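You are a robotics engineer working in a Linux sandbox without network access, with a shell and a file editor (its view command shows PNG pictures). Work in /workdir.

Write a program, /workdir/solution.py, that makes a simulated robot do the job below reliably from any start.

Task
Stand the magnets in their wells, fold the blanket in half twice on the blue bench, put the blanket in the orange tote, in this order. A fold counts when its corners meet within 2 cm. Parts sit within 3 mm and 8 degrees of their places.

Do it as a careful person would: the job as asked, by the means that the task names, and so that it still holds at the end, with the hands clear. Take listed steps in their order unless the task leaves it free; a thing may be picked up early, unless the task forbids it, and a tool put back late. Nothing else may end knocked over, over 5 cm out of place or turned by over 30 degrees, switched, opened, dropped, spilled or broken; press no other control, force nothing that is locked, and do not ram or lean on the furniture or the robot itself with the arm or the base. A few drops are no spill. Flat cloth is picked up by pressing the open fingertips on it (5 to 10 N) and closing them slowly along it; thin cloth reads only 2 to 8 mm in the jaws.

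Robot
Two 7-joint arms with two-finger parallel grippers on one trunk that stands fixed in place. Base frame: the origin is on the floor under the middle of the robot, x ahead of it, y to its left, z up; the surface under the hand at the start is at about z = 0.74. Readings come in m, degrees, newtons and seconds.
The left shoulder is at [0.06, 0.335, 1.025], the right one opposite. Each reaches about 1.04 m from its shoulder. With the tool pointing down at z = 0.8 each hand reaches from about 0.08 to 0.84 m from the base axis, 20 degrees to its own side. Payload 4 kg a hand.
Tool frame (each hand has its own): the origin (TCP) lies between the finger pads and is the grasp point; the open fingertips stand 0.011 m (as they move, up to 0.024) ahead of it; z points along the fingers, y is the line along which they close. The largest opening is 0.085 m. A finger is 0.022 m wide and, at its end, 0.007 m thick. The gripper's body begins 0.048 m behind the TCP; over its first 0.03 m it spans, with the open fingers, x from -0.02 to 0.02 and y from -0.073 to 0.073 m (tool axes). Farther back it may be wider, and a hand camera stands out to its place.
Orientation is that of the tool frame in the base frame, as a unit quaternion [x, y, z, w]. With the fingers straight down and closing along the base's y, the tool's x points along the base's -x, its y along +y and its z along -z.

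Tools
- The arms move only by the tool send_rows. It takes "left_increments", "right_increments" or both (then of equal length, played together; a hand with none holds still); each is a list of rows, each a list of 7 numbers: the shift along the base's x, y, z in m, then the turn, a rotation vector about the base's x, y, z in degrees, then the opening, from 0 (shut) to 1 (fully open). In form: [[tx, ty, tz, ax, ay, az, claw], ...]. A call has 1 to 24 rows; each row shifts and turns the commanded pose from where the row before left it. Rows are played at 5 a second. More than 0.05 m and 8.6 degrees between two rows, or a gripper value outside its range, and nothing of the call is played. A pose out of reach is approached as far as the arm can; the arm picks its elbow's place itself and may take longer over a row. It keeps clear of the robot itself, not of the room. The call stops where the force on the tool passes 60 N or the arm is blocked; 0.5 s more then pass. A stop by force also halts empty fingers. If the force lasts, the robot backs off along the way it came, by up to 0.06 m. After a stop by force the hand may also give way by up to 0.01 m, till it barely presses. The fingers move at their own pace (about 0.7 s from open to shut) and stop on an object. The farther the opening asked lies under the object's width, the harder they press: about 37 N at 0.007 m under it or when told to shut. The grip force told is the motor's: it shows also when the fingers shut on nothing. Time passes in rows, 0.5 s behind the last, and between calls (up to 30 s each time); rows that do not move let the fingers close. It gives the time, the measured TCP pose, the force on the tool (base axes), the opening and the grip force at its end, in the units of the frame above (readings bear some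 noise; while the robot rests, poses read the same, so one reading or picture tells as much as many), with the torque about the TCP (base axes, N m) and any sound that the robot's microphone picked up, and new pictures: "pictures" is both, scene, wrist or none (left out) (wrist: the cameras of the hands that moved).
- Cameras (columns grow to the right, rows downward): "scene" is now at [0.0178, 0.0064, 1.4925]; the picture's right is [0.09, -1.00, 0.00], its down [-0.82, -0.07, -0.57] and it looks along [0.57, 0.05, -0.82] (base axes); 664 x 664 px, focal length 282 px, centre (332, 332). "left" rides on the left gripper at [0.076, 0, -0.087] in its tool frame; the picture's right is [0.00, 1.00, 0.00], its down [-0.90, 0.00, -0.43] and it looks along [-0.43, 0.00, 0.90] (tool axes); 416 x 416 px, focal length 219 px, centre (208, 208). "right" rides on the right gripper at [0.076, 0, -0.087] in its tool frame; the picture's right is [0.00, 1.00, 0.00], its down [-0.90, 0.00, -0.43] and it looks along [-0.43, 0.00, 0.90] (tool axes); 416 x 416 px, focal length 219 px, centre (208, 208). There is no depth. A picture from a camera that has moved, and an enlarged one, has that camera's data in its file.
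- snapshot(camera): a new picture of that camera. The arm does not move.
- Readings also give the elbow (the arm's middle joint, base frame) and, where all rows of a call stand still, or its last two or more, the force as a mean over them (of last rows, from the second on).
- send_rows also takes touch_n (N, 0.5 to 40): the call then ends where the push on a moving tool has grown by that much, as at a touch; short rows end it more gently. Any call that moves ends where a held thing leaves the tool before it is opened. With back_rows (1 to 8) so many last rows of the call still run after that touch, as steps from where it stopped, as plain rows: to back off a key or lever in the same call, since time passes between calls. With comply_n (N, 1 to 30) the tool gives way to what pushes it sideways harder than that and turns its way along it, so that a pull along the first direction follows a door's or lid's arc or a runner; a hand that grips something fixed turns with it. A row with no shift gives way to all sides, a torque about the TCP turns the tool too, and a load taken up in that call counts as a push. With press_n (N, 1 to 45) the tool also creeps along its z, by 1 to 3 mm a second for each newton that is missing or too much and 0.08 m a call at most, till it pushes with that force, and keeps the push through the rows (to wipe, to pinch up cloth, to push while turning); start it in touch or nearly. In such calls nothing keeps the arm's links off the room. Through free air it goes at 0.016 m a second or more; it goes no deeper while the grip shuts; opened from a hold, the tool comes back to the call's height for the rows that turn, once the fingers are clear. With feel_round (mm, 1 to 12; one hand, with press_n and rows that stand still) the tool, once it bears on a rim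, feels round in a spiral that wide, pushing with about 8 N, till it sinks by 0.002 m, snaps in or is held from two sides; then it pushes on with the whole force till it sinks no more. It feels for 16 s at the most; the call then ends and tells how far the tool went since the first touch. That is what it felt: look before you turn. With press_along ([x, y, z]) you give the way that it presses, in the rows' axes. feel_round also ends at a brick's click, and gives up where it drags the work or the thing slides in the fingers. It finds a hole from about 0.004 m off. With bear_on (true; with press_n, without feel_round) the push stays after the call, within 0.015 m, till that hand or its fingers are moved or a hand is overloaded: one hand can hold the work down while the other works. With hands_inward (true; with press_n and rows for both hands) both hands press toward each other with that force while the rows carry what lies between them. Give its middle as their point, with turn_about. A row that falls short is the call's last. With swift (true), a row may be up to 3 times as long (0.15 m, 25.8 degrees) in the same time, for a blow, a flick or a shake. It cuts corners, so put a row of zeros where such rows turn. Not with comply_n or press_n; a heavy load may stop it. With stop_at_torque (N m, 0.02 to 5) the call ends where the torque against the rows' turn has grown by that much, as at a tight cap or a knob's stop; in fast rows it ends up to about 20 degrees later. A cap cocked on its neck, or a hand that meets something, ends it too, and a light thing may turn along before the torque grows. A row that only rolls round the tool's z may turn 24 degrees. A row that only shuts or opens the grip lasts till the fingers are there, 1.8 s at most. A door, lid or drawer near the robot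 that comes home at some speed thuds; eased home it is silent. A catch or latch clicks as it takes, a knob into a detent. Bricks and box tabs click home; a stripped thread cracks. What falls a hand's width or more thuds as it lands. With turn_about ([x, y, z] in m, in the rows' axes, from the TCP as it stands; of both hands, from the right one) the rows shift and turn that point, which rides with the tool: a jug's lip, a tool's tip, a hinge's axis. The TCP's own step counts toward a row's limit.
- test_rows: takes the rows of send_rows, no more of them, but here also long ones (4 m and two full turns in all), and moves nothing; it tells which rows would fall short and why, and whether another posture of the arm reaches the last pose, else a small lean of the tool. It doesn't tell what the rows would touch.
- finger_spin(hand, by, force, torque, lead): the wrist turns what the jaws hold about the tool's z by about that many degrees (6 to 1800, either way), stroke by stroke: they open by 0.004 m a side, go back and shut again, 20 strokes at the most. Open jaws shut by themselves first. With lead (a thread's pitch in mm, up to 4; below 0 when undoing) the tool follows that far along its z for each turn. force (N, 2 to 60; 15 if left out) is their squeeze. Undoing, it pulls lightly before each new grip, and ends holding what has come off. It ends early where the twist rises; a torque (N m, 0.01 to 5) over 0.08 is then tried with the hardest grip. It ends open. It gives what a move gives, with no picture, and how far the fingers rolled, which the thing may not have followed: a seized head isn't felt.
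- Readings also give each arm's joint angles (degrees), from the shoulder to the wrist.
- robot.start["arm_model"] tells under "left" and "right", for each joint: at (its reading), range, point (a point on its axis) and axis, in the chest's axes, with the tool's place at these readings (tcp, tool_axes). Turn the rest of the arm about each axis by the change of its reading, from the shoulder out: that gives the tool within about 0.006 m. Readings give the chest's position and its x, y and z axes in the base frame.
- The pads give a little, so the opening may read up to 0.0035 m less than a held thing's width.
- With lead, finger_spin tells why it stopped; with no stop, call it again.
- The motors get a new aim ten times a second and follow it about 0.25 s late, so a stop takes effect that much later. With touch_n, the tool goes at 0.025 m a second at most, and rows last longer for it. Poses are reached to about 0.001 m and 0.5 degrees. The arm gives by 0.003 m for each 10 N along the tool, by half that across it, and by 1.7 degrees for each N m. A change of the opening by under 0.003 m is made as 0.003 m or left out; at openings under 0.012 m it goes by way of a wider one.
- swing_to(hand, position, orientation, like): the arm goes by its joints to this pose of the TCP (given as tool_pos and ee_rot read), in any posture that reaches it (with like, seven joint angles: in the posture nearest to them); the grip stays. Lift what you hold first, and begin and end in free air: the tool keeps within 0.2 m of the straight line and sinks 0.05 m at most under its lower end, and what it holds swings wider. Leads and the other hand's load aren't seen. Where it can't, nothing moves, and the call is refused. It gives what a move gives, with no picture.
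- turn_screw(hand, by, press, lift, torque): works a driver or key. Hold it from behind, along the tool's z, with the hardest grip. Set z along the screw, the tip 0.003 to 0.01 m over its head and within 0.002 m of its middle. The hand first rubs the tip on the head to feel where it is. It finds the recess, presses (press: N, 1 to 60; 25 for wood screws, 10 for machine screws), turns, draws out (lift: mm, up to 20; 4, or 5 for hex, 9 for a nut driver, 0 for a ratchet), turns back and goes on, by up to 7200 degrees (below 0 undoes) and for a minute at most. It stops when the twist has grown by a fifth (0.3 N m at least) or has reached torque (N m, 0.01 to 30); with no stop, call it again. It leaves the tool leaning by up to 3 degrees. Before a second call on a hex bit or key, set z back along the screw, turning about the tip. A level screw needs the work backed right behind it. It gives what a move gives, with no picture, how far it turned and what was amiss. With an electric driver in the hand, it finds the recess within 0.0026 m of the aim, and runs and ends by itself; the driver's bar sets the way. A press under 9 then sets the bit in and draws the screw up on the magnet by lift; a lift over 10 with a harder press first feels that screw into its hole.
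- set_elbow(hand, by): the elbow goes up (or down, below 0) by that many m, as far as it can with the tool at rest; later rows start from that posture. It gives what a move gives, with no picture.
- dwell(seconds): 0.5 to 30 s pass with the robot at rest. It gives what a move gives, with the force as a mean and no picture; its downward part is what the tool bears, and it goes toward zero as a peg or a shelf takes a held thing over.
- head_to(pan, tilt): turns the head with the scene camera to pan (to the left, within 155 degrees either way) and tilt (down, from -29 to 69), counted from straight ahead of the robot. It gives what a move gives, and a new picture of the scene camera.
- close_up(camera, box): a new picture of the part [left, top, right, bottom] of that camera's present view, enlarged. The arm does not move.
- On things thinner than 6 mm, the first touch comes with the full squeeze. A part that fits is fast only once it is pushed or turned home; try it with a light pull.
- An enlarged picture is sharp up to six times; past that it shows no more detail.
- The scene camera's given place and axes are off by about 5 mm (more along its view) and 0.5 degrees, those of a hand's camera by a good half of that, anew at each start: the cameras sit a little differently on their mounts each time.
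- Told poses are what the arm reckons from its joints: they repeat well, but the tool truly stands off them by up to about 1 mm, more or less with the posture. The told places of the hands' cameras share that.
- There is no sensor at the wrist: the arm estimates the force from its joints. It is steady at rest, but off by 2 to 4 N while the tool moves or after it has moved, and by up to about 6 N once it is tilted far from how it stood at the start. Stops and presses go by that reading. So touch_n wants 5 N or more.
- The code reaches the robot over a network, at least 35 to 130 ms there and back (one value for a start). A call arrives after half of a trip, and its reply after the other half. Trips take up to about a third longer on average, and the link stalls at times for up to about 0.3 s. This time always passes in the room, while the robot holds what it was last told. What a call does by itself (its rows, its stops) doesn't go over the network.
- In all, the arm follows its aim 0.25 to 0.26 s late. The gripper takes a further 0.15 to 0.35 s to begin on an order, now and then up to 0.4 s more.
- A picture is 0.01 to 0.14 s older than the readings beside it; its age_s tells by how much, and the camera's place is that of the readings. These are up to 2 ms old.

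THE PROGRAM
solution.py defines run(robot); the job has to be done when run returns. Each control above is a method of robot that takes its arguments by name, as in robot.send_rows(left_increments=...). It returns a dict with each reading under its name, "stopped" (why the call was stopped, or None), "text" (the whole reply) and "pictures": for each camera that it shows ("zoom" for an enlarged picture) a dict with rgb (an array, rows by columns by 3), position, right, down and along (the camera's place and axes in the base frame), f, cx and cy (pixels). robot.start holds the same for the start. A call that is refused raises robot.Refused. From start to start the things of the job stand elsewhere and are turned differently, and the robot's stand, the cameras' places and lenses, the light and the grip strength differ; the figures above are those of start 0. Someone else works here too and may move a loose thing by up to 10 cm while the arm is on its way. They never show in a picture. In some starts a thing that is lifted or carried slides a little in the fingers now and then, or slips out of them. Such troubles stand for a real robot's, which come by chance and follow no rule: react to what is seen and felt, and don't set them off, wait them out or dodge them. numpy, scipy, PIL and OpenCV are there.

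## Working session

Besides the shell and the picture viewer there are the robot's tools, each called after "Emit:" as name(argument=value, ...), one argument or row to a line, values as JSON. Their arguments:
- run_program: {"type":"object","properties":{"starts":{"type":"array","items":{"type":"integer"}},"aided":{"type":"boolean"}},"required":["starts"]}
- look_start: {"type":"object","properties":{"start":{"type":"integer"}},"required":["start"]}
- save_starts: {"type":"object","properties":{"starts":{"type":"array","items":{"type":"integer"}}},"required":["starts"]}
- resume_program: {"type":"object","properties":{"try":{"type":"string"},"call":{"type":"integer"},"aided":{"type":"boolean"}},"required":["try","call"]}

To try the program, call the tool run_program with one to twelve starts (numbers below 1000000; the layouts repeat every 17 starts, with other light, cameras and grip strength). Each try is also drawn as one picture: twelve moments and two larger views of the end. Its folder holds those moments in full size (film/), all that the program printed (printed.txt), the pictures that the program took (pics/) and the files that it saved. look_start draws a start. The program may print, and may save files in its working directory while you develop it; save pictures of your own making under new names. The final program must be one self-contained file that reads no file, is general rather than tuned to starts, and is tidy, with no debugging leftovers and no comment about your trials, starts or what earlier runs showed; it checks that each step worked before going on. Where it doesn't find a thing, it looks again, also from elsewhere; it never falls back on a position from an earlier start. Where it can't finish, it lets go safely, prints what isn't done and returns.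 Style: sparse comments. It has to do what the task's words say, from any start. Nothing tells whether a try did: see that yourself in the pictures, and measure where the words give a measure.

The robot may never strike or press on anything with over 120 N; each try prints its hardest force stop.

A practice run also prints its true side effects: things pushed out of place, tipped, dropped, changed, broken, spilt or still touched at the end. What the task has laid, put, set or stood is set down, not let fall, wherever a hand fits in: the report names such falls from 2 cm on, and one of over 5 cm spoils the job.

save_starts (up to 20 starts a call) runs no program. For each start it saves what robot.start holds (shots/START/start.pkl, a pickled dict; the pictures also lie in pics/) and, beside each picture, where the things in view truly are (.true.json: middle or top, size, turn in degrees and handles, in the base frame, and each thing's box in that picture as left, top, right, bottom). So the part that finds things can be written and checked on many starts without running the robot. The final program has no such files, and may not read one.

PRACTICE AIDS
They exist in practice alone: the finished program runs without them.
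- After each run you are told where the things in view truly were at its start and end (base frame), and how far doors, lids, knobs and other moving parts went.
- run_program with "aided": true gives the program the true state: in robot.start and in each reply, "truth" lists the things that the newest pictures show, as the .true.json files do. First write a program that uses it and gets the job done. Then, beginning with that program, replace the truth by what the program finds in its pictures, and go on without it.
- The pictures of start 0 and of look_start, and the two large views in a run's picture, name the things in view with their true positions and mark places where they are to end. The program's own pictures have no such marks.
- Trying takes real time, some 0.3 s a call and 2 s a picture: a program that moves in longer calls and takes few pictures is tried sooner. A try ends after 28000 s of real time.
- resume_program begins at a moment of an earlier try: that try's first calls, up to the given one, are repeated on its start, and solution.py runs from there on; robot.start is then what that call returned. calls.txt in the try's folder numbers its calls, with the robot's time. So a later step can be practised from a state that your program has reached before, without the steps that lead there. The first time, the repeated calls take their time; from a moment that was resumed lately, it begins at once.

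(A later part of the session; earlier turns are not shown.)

```bash
cd /workdir && wc -l dev/core.py dev/room.py dev/magnets.py dev/cloth.py dev/main.py && cat dev/core.py dev/main.py
```

```text
  555 dev/core.py
  152 dev/room.py
  252 dev/magnets.py
  909 dev/cloth.py
   31 dev/main.py
 1899 total
"""Stand the magnets in their wells, fold the blanket twice, and lay it in the tote."""
import collections
import contextlib
import itertools
import math

import cv2
import numpy as np
from scipy import ndimage, optimize
from scipy.spatial.transform import Rotation

HANDS = ('left', 'right')
SIDE = {'left': 1, 'right': -1}
OTHER = {'left': 'right', 'right': 'left'}
UP = np.array([0.0, 0.0, 1.0])

SHOULDER = {h: np.array([0.06, 0.335 * SIDE[h], 1.025]) for h in HANDS}
UPPER_ARM, FOREARM, WRIST_TO_TIP = 0.421, 0.314, 0.333
TIP = 0.024
STROKE = 0.085
TOP = 0.74
BENCH_TINT = np.array([0.75, 0.91, 1.0])


class Setback(Exception):
    """A step did not work out."""


# ---------------------------------------------------------------- geometry
# A pose is [x, y, z, heading, tilt, bank]: the place of the shut fingertips, the way the hand's
# camera faces, and how far the fingers point from straight down to that way and to its right.

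def norm(v):
    return np.linalg.norm(v, axis=-1)


def unit(v):
    return v / norm(v)[..., None]


def way(degrees):
    a = np.radians(degrees)
    return np.stack([np.cos(a), np.sin(a), np.zeros_like(a)], -1)


def heading(v):
    return np.degrees(np.arctan2(v[..., 1], v[..., 0]))


def wrap(degrees):
    return (degrees + 180) % 360 - 180


def at(p, z):
    q = np.array(p, float)
    q[..., 2] = z
    return q


class Frame:
    """A place and a way on the bench top; several at once if they are arrays."""

    def __init__(self, origin, az):
        self.origin, self.az = origin, np.asarray(az, float)
        self.ahead, self.left = way(az), way(az + 90)

    def __call__(self, ahead, left=0.0, up=0.0):
        return self.origin + ahead * self.ahead + left * self.left + up * UP

    def __getitem__(self, index):
        return Frame(self.origin[index], self.az[index])

    def shifted(self, ahead, up=0.0):
        return Frame(self(ahead, 0, up), self.az)

    def turned(self, by):
        return Frame(self.origin, self.az + by)

    def box(self, length, width):
        return np.array([self(a * length / 2, s * width / 2) for a in (-1, -0.5, 0, 0.5, 1) for s in (-1, -0.5, 0, 0.5, 1)])

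    def local(self, points):
        d = points[..., :3] - self.origin
        return d @ self.ahead, d @ self.left


def grid(centre, radius, cell):
    ticks = np.arange(-radius, radius, cell)
    return centre + np.stack([*np.meshgrid(ticks, ticks, indexing='ij'), np.zeros((len(ticks),) * 2)], -1)


def pose(p, az, tilt, bank=0):
    p = np.asarray(p, float)
    return np.stack(np.broadcast_arrays(p[..., 0], p[..., 1], p[..., 2], az, tilt, bank), -1)


def moved(q, by):
    return q + np.concatenate([by, np.zeros_like(by)], -1)


def axes(q):
    t, b = np.radians(q[..., 4:5]), np.radians(q[..., 5:6])
    f, down = way(q[..., 3]), way(q[..., 3] - 90) * np.sin(b) - UP * np.cos(b)
    x, z = f * np.cos(t) - down * np.sin(t), f * np.sin(t) + down * np.cos(t)
    return x, np.cross(z, x), z


def rolled(q, degrees):
    """The pose turned about the line of its fingers."""
    x, y, z = axes(q)
    y = y * math.cos(math.radians(degrees)) + x * math.sin(math.radians(degrees))
    return posed(q[..., :3], np.cross(y, z), y, z)


def posed(p, x, y, z):
    az = wrap(heading(y) + 90)
    tilt = np.arctan2((z * way(az)).sum(-1), (x * way(az)).sum(-1))
    return pose(p, az, np.degrees(tilt), np.degrees(np.arcsin(y[..., 2])))


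def rotation(q):
    return Rotation.from_matrix(np.stack(axes(q), -1))


def outward(hand, p):
    return heading(p[..., :3] - SHOULDER[hand])


def joints(hand, q):
    """Wrist and raised elbow for a pose."""
    wrist = q[..., :3] - WRIST_TO_TIP * axes(q)[2]
    span = norm(wrist - SHOULDER[hand])[..., None]
    along = (wrist - SHOULDER[hand]) / span
    foot = np.clip((UPPER_ARM ** 2 - FOREARM ** 2 + span ** 2) / (2 * span), 0, UPPER_ARM)
    lift = unit(UP - along[..., 2:] * along)
    return wrist, SHOULDER[hand] + foot * along + np.sqrt(UPPER_ARM ** 2 - foot ** 2) * lift


def posture(hand, q):
    """Rough joint angles for a pose, with the elbow up."""
    wrist, elbow = joints(hand, q)
    az = outward(hand, wrist)
    upper, fore, tool = (math.degrees(math.atan2(v @ way(az), v[2])) % 360
                         for v in (elbow - SHOULDER[hand], wrist - elbow, axes(q)[2]))
    roll = SIDE[hand] * (az - heading(axes(q)[1]) - 90)
    return [float(wrap(a)) for a in (-SIDE[hand] * az, upper, 0, fore - upper, 0, max(wrap(tool - fore), 10), roll)]


def strain(hand, q):
    """0 where the arm is at ease, 1 near the end of a joint's range."""
    wrist, elbow = joints(hand, q)
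    span = norm(wrist - SHOULDER[hand])
    bend = np.degrees(np.arccos(np.clip((unit(wrist - elbow) * axes(q)[2]).sum(-1), -1, 1)))
    turn = np.abs(wrap(q[..., 3] - outward(hand, wrist)))
    lead = ((elbow - SHOULDER[hand]) * way(outward(hand, wrist))).sum(-1)
    parts = [(span - 0.63) / 0.09, (span - 0.7) / 0.01, (0.36 - span) / 0.09, (0.3 - span) / 0.02,
             (bend - 85) / 40, (bend - 108) / 5, (turn - 100) / 50, (0.06 - lead) / 0.08]
    return sum(np.maximum(p, 0) ** 2 for p in parts)


def straightness(hand, q):
    """Grows as the wrist nears its straight posture, where it may flip over."""
    wrist, elbow = joints(hand, q)
    out = way(outward(hand, wrist))
    fore, tool = (np.degrees(np.arctan2((v * out).sum(-1), -v[..., 2])) for v in (wrist - elbow, axes(q)[2]))
    return (np.maximum(20 - (fore - tool), 0) / 50) ** 2


def choices(hand, p, az=None, tilt=25, tilts=(0, 40), swing=0, roll=0):
    """Poses at each point p round the wished heading and tilt, and their costs."""
    p = np.asarray(p, float)
    az = outward(hand, p) if az is None else np.broadcast_to(az, p.shape[:-1])
    grid = np.meshgrid(np.arange(-swing, swing + 1, 15), np.arange(tilts[0], tilts[1] + 1, 10 if roll else 5),
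                       np.arange(-roll, roll + 1, 15))
    turns, leans, rolls = (a.ravel() for a in grid)
    q = pose(p[..., None, :], az[..., None] + turns, leans, rolls)
    return q, strain(hand, q) + straightness(hand, q) + (turns / 150) ** 2 + ((leans - tilt) / 80) ** 2 + (rolls / 45) ** 2


def pick(poses, index):
    return np.take_along_axis(poses, index[..., None, None], -2)[..., 0, :]


def easiest(hand, p, *wishes, **freedom):
    """The least strained of the choices, and its cost."""
    q, cost = choices(hand, p, *wishes, **freedom)
    return pick(q, cost.argmin(-1)), cost.min(-1)


def resting(hand, focus):
    """A pose out of the way of work at a point."""
    p = SHOULDER[hand] + 0.5 * way(outward(hand, focus) + SIDE[hand] * 40)
    return pose(at(p, 1.06), outward(hand, p), 25)


def screened(across, down):
    """How far bearings from a hand's camera lie outside its picture, and how far behind its open fingers."""
    outside = np.maximum(np.maximum(abs(across), -down) - 0.87, down - 0.56)
    return np.maximum(outside, 0), np.clip(np.minimum(down - 0.1, abs(across) - 0.28), 0, 0.1)


def sightings(hand, points):
    """Poses from which the hand's camera shows some points closely and steeply, and their costs."""
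    centre = points.mean(0)
    ups, backs, turns, leans = (a.ravel() for a in np.meshgrid(
        np.arange(0.15, 0.47, 0.035), np.arange(-0.04, 0.29, 0.04), np.arange(-45, 46, 15), np.arange(0, 61, 6)))
    az = outward(hand, centre) + turns
    q = pose(centre + ups[:, None] * UP - backs[:, None] * way(az), az, leans)
    x, y, z = axes(q)
    rays = points[:, None] - (q[:, :3] + 0.076 * x - 0.111 * z)
    depth, across, down = ((rays * axis).sum(-1) for axis in (0.9 * z - 0.43 * x, y, -0.9 * x - 0.43 * z))
    outside, shaded = screened(across / np.maximum(depth, 0.01), down / np.maximum(depth, 0.01))
    blur = (rays ** 2).sum(-1) / -rays[..., 2]
    return q, (strain(hand, q) + straightness(hand, q) + (turns / 120) ** 2
               + 30 * outside.max(0) + 8 * shaded.max(0) + 20 * shaded.mean(0) + 3 * blur.max(0))


def in_reach(hand, q):
    """The pose, drawn back toward the shoulder if it is too far out."""
    wrist = joints(hand, q)[0]
    return moved(q, -max(norm(wrist - SHOULDER[hand]) - 0.7, 0) * way(outward(hand, wrist)))


HAND_BALLS = np.array([  # tool x, tool y, distance behind the tips, radius
    [0, 0, 0.02, 0.022], [0, 0.04, 0.075, 0.03], [0, -0.04, 0.075, 0.03], [0, 0, 0.13, 0.045],
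    [0.076, 0, 0.125, 0.03], [0.06, 0, 0.175, 0.045], [0, 0, 0.2, 0.045], [0, 0, 0.27, 0.045], [0, 0, 0.333, 0.055]])
RADII = np.r_[HAND_BALLS[:, 3], np.full(7, 0.055)]


def balls(hand, q):
    x, y, z = (a[..., None, :] for a in axes(q))
    wrist, elbow = (a[..., None, :] for a in joints(hand, q))
    s = np.array([0.25, 0.5, 0.75, 1.0])[:, None]
    b = HAND_BALLS
    return np.concatenate([q[..., None, :3] + b[:, :1] * x + b[:, 1:2] * y - b[:, 2:3] * z,
                           wrist + s * (elbow - wrist), elbow + s[:3] * (SHOULDER[hand] - elbow)], -2)


def clearance(poses):
    """Free space between the two arms."""
    a, b = (balls(h, poses[h]) for h in HANDS)
    squares = (a * a).sum(-1)[..., :, None] + (b * b).sum(-1)[..., None, :] - 2 * a @ b.swapaxes(-1, -2)
    return (np.sqrt(abs(squares)) - (RADII[:, None] + RADII)).min((-1, -2))


# ---------------------------------------------------------------- pictures

Patch = collections.namedtuple('Patch', 'middle radius roundness points')


def rings(mask):
    """The outlines of a mask's patches as (column, row), largest first."""
    found = cv2.findContours(mask.astype(np.uint8), cv2.RETR_EXTERNAL, cv2.CHAIN_APPROX_NONE)[0]
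    return [ring[:, 0] for ring in sorted(found, key=cv2.contourArea, reverse=True)]


def filled(ring, like):
    return cv2.fillPoly(np.zeros(like.shape, np.uint8), [ring], 1) > 0


class View:
    def __init__(self, picture, gain=1.0, shift=(0, 0, 0), camera=None):
        self.rgb, self.camera = np.asarray(picture['rgb']), camera
        self.axes = np.array([picture['right'], picture['down'], picture['along']], float)
        self.place = np.asarray(picture['position'], float) + shift @ self.axes
        self.f = picture['f']
        self.centre = np.array([picture['cx'], picture['cy']]) - 0.5
        soft = cv2.GaussianBlur(self.rgb.astype(np.float32), (0, 0), 0.8) * gain + 2
        self.r, self.g, self.b = np.moveaxis(soft, -1, 0)

    def pixel(self, points):
        d = (points - self.place) @ self.axes.T
        return self.centre + self.f * d[..., :2] / np.maximum(d[..., 2:], 1e-3)

    def shows(self, points, border=6):
        px = self.pixel(points)
        return ((px > border) & (px < self.rgb.shape[0] - border)).all(-1)

    def unscreened(self, points):
        """Whether a hand's camera sees points past the fingers."""
        across, down = np.moveaxis((self.pixel(points) - self.centre) / self.f, -1, 0)
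        return sum(screened(across, down)) < 0.03

    def ray(self, pixels):
        d = (np.asarray(pixels, float) - self.centre) / self.f
        return d @ self.axes[:2] + self.axes[2]

    def ground(self, pixels, z=TOP):
        ray = self.ray(pixels)
        return self.place + ray * (z - self.place[2]) / np.minimum(ray[..., 2:], -0.05)

    def sample(self, image, points, outside=0.0):
        px = self.pixel(points)
        return ndimage.map_coordinates(image.astype(np.float32), [px[..., 1], px[..., 0]], order=1, cval=outside)

    def yellow(self):
        return (self.b < 0.8 * self.g) & (self.g > 0.73 * self.r) & (self.g < 0.99 * self.r) & (self.r > 35)

    def orange(self):
        return (self.g < 0.7 * self.r) & (self.b < 0.9 * self.g) & (self.r > 60)

    def pale_blue(self):
        tinted = (self.r < 0.84 * self.b) & (self.g > 0.83 * self.b) & (self.g < 0.99 * self.b) & (self.g > 65)
        return tinted & (self.g > 0.68 * np.median(self.g[tinted])) if tinted.any() else tinted

    def deep_blue(self):
        glare = np.clip((self.b - 170) / 60, 0, 1)
        return (self.r < (0.6 + 0.2 * glare) * self.b) & (self.g < (0.78 + 0.07 * glare) * self.b) & (self.b > 45)

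    def patches(self, mask, z):
        """The patches of a mask, laid onto a level."""
        labels, _ = ndimage.label(mask)
        for pixels in ndimage.value_indices(labels, ignore_value=0).values():
            points = self.ground(np.stack(pixels[::-1], -1), z)
            areas = ((points - self.place) @ self.axes[2]) ** 3 / (self.f ** 2 * (self.place[2] - z))
            middle = np.average(points, 0, areas)
            radius = math.sqrt(abs(areas.sum()) / math.pi)
            yield Patch(middle, radius, radius / max(norm(points - middle).max(), radius), points)

    def white_balance(self):
        """Gains that give the bench, the bluest wide surface, its true tint."""
        lit = np.stack([self.r, self.g, self.b], -1)[(self.g > 60) & (self.b < 250)]
        tint = lit[:, 0] / lit[:, 2]
        gain = BENCH_TINT / np.median(lit[tint < 1.08 * np.percentile(tint, 4)], 0)
        return gain / gain[1]

    def mount_error(self, tcp, turn, gap):
        """How far the camera sits off its told place, from the open fingers' outline; None if that is not clear."""
        pads = tcp + turn.apply([[x, s * gap / 2, z] for s in (-1, 1)
                                 for x, z in ((0.011, 0.011), (-0.011, 0.011), (-0.011, -0.02))])
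        px = self.pixel(pads).reshape(2, 3, 2)
        rows = np.arange(int(px[0, 0, 1]) + 14, int(px[0, 1, 1]) + 26)
        edges = []
        for (column, _), s in zip(px[:, 1], (-1, 1)):
            columns = int(column) + s * np.arange(-14, 28)
            strip = self.rgb[rows[:, None], columns].sum(-1).astype(float)
            level = (strip[:, :4].mean(1) + np.percentile(strip, 15, axis=1)) / 2
            first = np.maximum((strip < level[:, None]).argmax(1), 1)
            light, dark = (strip[np.arange(len(rows)), first + k] for k in (-1, 0))
            edges.append(columns[first] - s * (level - dark) / np.maximum(light - dark, 1))

        def misfit(shift):
            outline = self.pixel(pads - shift @ self.axes).reshape(2, 3, 2)
            return np.concatenate([np.interp(rows, p[:, 1], p[:, 0]) - e for p, e in zip(outline, edges)])

        fit = optimize.least_squares(misfit, np.zeros(3), x_scale=0.001, loss='cauchy', f_scale=0.5)
        return fit.x if np.percentile(abs(fit.fun), 90) < 0.8 else None


# ---------------------------------------------------------------- motion

class Arms:
    def __init__(self, robot):
        self.robot = robot
        self.now = robot.start
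        self.claw = {h: 1.0 for h in HANDS}
        self.gain, self.shift = {}, {}
        scene = View(robot.start['pictures']['scene'])
        self.focus = scene.ground(scene.centre)

    def call(self, name, **arguments):
        try:
            reply = getattr(self.robot, name)(**arguments)
        except self.robot.Refused as refusal:
            raise Setback(f'{name} was refused: {refusal}') from refusal
        if 'left_tool_pos' in reply:
            self.now = reply
        return reply

    def look(self, camera, reply=None):
        """A camera's view, from a reply if it holds one; the camera is calibrated as soon as a view allows it."""
        if not reply or camera not in reply['pictures']:
            reply = self.call('snapshot', camera=camera)
        picture = reply['pictures'][camera]
        if camera not in self.gain:
            self.gain[camera] = View(picture).white_balance()
        if camera in HANDS and camera not in self.shift and reply is self.now and self.gap(camera) > STROKE - 0.0005:
            shift = View(picture).mount_error(self.now[camera + '_tool_pos'], self.turned(camera), self.gap(camera))
            print('shift', camera, shift, self.gain[camera])
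            if shift is not None:
                self.shift[camera] = shift
        return View(picture, self.gain[camera], self.shift.get(camera, (0, 0, 0)), camera)

    def enlarge(self, view, points):
        """The part of the camera's present view that shows some points."""
        px, size = view.pixel(points), len(view.rgb)
        half = np.clip(np.ptp(px, axis=0).max() / 2, size / 12, size / 4)
        middle = np.clip((px.min(0) + px.max(0)) / 2, half, size - half)
        reply = self.call('close_up', camera=view.camera, box=[int(a) for a in (*(middle - half), *(middle + half))])
        return View(reply['pictures']['zoom'], self.gain[view.camera], self.shift.get(view.camera, (0, 0, 0)))

    def gap(self, hand):
        return self.now[hand + '_finger_gap']

    def holds(self, hand):
        return self.claw[hand] == 0 and self.gap(hand) > 0.001

    def turned(self, hand):
        return Rotation.from_quat(self.now[hand + '_ee_rot'])

    def tip(self, hand):
        return np.array(self.now[hand + '_tool_pos']) + self.turned(hand).apply([0, 0, TIP])

    def pose(self, hand):
        return posed(self.tip(hand), *self.turned(hand).as_matrix().T)

    def play(self, rows, pictures='none', **options):
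        count = len(next(iter(rows.values())))
        for i in range(0, count, 24):
            part = {h + '_increments': np.asarray(r[i:i + 24], float).tolist() for h, r in rows.items()}
            reply = self.call('send_rows', pictures=pictures if i + 24 >= count else 'none', **part, **options)
            if reply['stopped']:
                break
        return reply

    def route(self, ways, step=0.045, ease=False):
        """Poses of both hands, row by row, along the given waypoints."""
        knots = {}
        for h, points in ways.items():
            k = np.array([self.pose(h), *points])
            out = outward(h, k)
            k[:, 3] = out + wrap(k[:, 3] - out)
            knots[h] = k
        legs = [np.diff(k, axis=0) for k in knots.values()]
        length = np.max([np.maximum(norm(d[:, :3]) / step, norm(d[:, 3:]) / 7.5) for d in legs], 0)
        marks = np.r_[0, np.cumsum(length + 1e-6)]
        pace = np.ones(math.ceil(marks[-1]))
        if ease and len(pace) > 1:
            pace = np.r_[0.25, 0.6, pace[1:], 0.6, 0.25]
        times = np.r_[0, np.cumsum(pace)] / pace.sum() * marks[-1]
        return {h: np.stack([np.interp(times, marks, k[:, i]) for i in range(6)], 1) for h, k in knots.items()}

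    def room(self, track):
        """Free space between the arms at each row of a route."""
        return clearance({h: track.get(h, self.pose(h)) for h in HANDS})

    def glide(self, ways, step=0.045, rest=0, ease=True, pictures='none', openings=None, close=False, **options):
        """Moves the hands together through their waypoints, and checks that they got there.

        Their openings change to the given ones on the way; `close` is for hands that work side by side.
        """
        track = self.route(ways, step, ease)
        room = self.room(track)
        if close:
            print('room', room.min())
        if room[1:].min() < min(-0.06 * close, room[0] - 0.003):
            raise Setback('the arms would meet')
        rows = {}
        for h, q in track.items():
            turn = Rotation.concatenate([self.turned(h), rotation(q[1:])])
            place = q[:, :3] - turn.apply([0, 0, TIP])
            steps = np.c_[np.diff(place, axis=0), (turn[1:] * turn[:-1].inv()).as_rotvec(degrees=True)]
            steps[:, 3:] /= np.maximum(norm(steps[:, 3:]) / 8.5, 1)[:, None]
            before, self.claw[h] = self.claw[h], (openings or {}).get(h, self.claw[h] * STROKE) / STROKE
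            rows[h] = np.r_[np.c_[steps, np.linspace(before, self.claw[h], len(q))[1:]], np.tile([0] * 6 + [self.claw[h]], (rest, 1))]
        reply = self.play(rows, pictures, **options)
        if not options and any(norm(self.tip(h) - q[-1, :3]) > 0.02 for h, q in track.items()):
            raise Setback('a hand did not get to its place')
        return reply

    def go(self, hand, *points, **options):
        return self.glide({hand: points}, **options)

    def view_from(self, hand, *points, rest=0):
        return self.look(hand, self.go(hand, *points, rest=rest, pictures='wrist'))

    def swing(self, hand, q):
        """Goes by the joints, to a posture with the elbow up and the wrist mid-range; partly by rows if there is no such way."""
        turn = rotation(q)
        for _ in range(3):
            with contextlib.suppress(Setback):
                self.call('swing_to', hand=hand, position=(q[:3] - turn.apply([0, 0, TIP])).tolist(),
                          orientation=turn.as_quat().tolist(), like=posture(hand, q))
                break
            track = self.route({hand: [q]})[hand]
            self.go(hand, track[len(track) // 2])
        if norm(self.tip(hand) - q[:3]) > 0.02:
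            self.go(hand, q)

    def at_ease(self, hand):
        angles = self.now[hand + '_joint angles']
        sag = norm(self.now[hand + '_elbow'] - joints(hand, self.pose(hand))[1])
        return sag < 0.12 and angles[5] > 0 and max(abs(angles[2]), abs(angles[4])) < 80

    def grip(self, hands, opening):
        for h in hands:
            self.claw[h] = min(opening / STROKE, 1.0)
        self.play({h: [[0] * 6 + [self.claw[h]]] for h in hands})

    def rest_pose(self, hand):
        return resting(hand, self.focus)

    def rise(self, *hands, z=0.88):
        low = {h: [in_reach(h, at(self.pose(h), z))] for h in hands if self.tip(h)[2] < z - 0.01}
        if low:
            self.glide(low, close=True)

    def withdraw(self, hand):
        """One hand opens and goes to its rest."""
        if self.claw[hand] < 1:
            self.grip([hand], STROKE)
        self.rise(hand, z=0.92)
        if not self.at_ease(hand):
            self.swing(hand, self.rest_pose(hand))
        elif norm(self.tip(hand) - self.rest_pose(hand)[:3]) > 0.01:
            self.go(hand, self.rest_pose(hand))

    def tight(self, goals):
        """Whether the arms would come close on their direct ways."""
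        room = self.room(self.route({h: [goals[h]] for h in HANDS}))
        return room.min() < min(0.04, room[0] - 0.005, room[-1] - 0.005)

    def first(self, goals):
        """The hand that should lead if the two go to their goals one after the other."""
        return max(HANDS, key=lambda h: self.room(self.route(
            {h: [goals[h]] * 2, OTHER[h]: [self.pose(OTHER[h]), goals[OTHER[h]]]})).clip(max=0.05).min())

    def reach(self, goals, pictures='none'):
        """Takes the open hands to their poses or else their rests; by way of these if they are in each other's way."""
        for h in HANDS:
            self.claw[h] = 1.0
        rests = {h: self.rest_pose(h) for h in HANDS}
        goals = rests | goals
        cramped = [h for h in HANDS if not self.at_ease(h)]
        if cramped or self.tight(goals):
            self.rise(*HANDS)
            leader = self.first(rests)
            for h in (leader, OTHER[leader]):
                (self.swing if h in cramped else self.go)(h, rests[h])
        if self.tight(goals):
            leader = self.first(goals)
            self.go(leader, goals[leader])
        moving = [h for h in HANDS if norm(self.tip(h) - goals[h][:3]) > 0.005 or self.gap(h) < STROKE - 0.003
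                  or (self.turned(h).inv() * rotation(goals[h])).magnitude() > 0.03]
        return self.glide({h: [goals[h]] for h in moving or HANDS}, pictures=pictures)

    def view_at(self, hand, q):
        return self.look(hand, self.reach({hand: q}, 'wrist'))

    def overlook(self, points):
        """A view of some points from above, by the hand that gets it more easily."""
        options = []
        for h in HANDS:
            q, cost = sightings(h, points)
            q, cost = q[cost.argsort()[:200]], np.sort(cost)[:200]
            cost += 5 * (clearance({h: q, OTHER[h]: self.rest_pose(OTHER[h])}) < 0.06)
            options.append((cost.min(), h, q[cost.argmin()]))
        self.rise(*HANDS, z=TOP + 0.08)
        return self.view_at(*min(options)[1:])


def nearer(point):
    """The hand that gets to a point more easily."""
    return min(HANDS, key=lambda h: easiest(h, point, tilts=(0, 40 + 100 * (point[2] - TOP)))[1]
               + 0.2 * norm(point - SHOULDER[h]))


# ---------------------------------------------------------------- the job

def clear_off(arms):
    """Opens both hands and takes them away from the work."""
    for hand in HANDS:
        with contextlib.suppress(Setback):
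            arms.rise(hand, z=TOP + 0.1)
    with contextlib.suppress(Setback):
        arms.reach({})


def run(robot):
    arms = Arms(robot)
    undone = 'the magnets, the folds and the blanket in the tote'
    try:
        for hand in HANDS:
            arms.swing(hand, arms.rest_pose(hand))
        for hand in HANDS:
            arms.look(hand)
        magnets = Magnets(arms, sight_tote(arms))
        magnets.stand()
        print('STAGE magnets', arms.now['time'])
        undone = 'the folds and the blanket in the tote'
        Blanket(arms, survey_bench(arms, magnets.tote), magnets.bed()).fold_and_store()
        undone = 'the magnets'
        magnets.check()
    except Setback as setback:
        print(f'Not done: {undone}; {setback}.')
    clear_off(arms)
```

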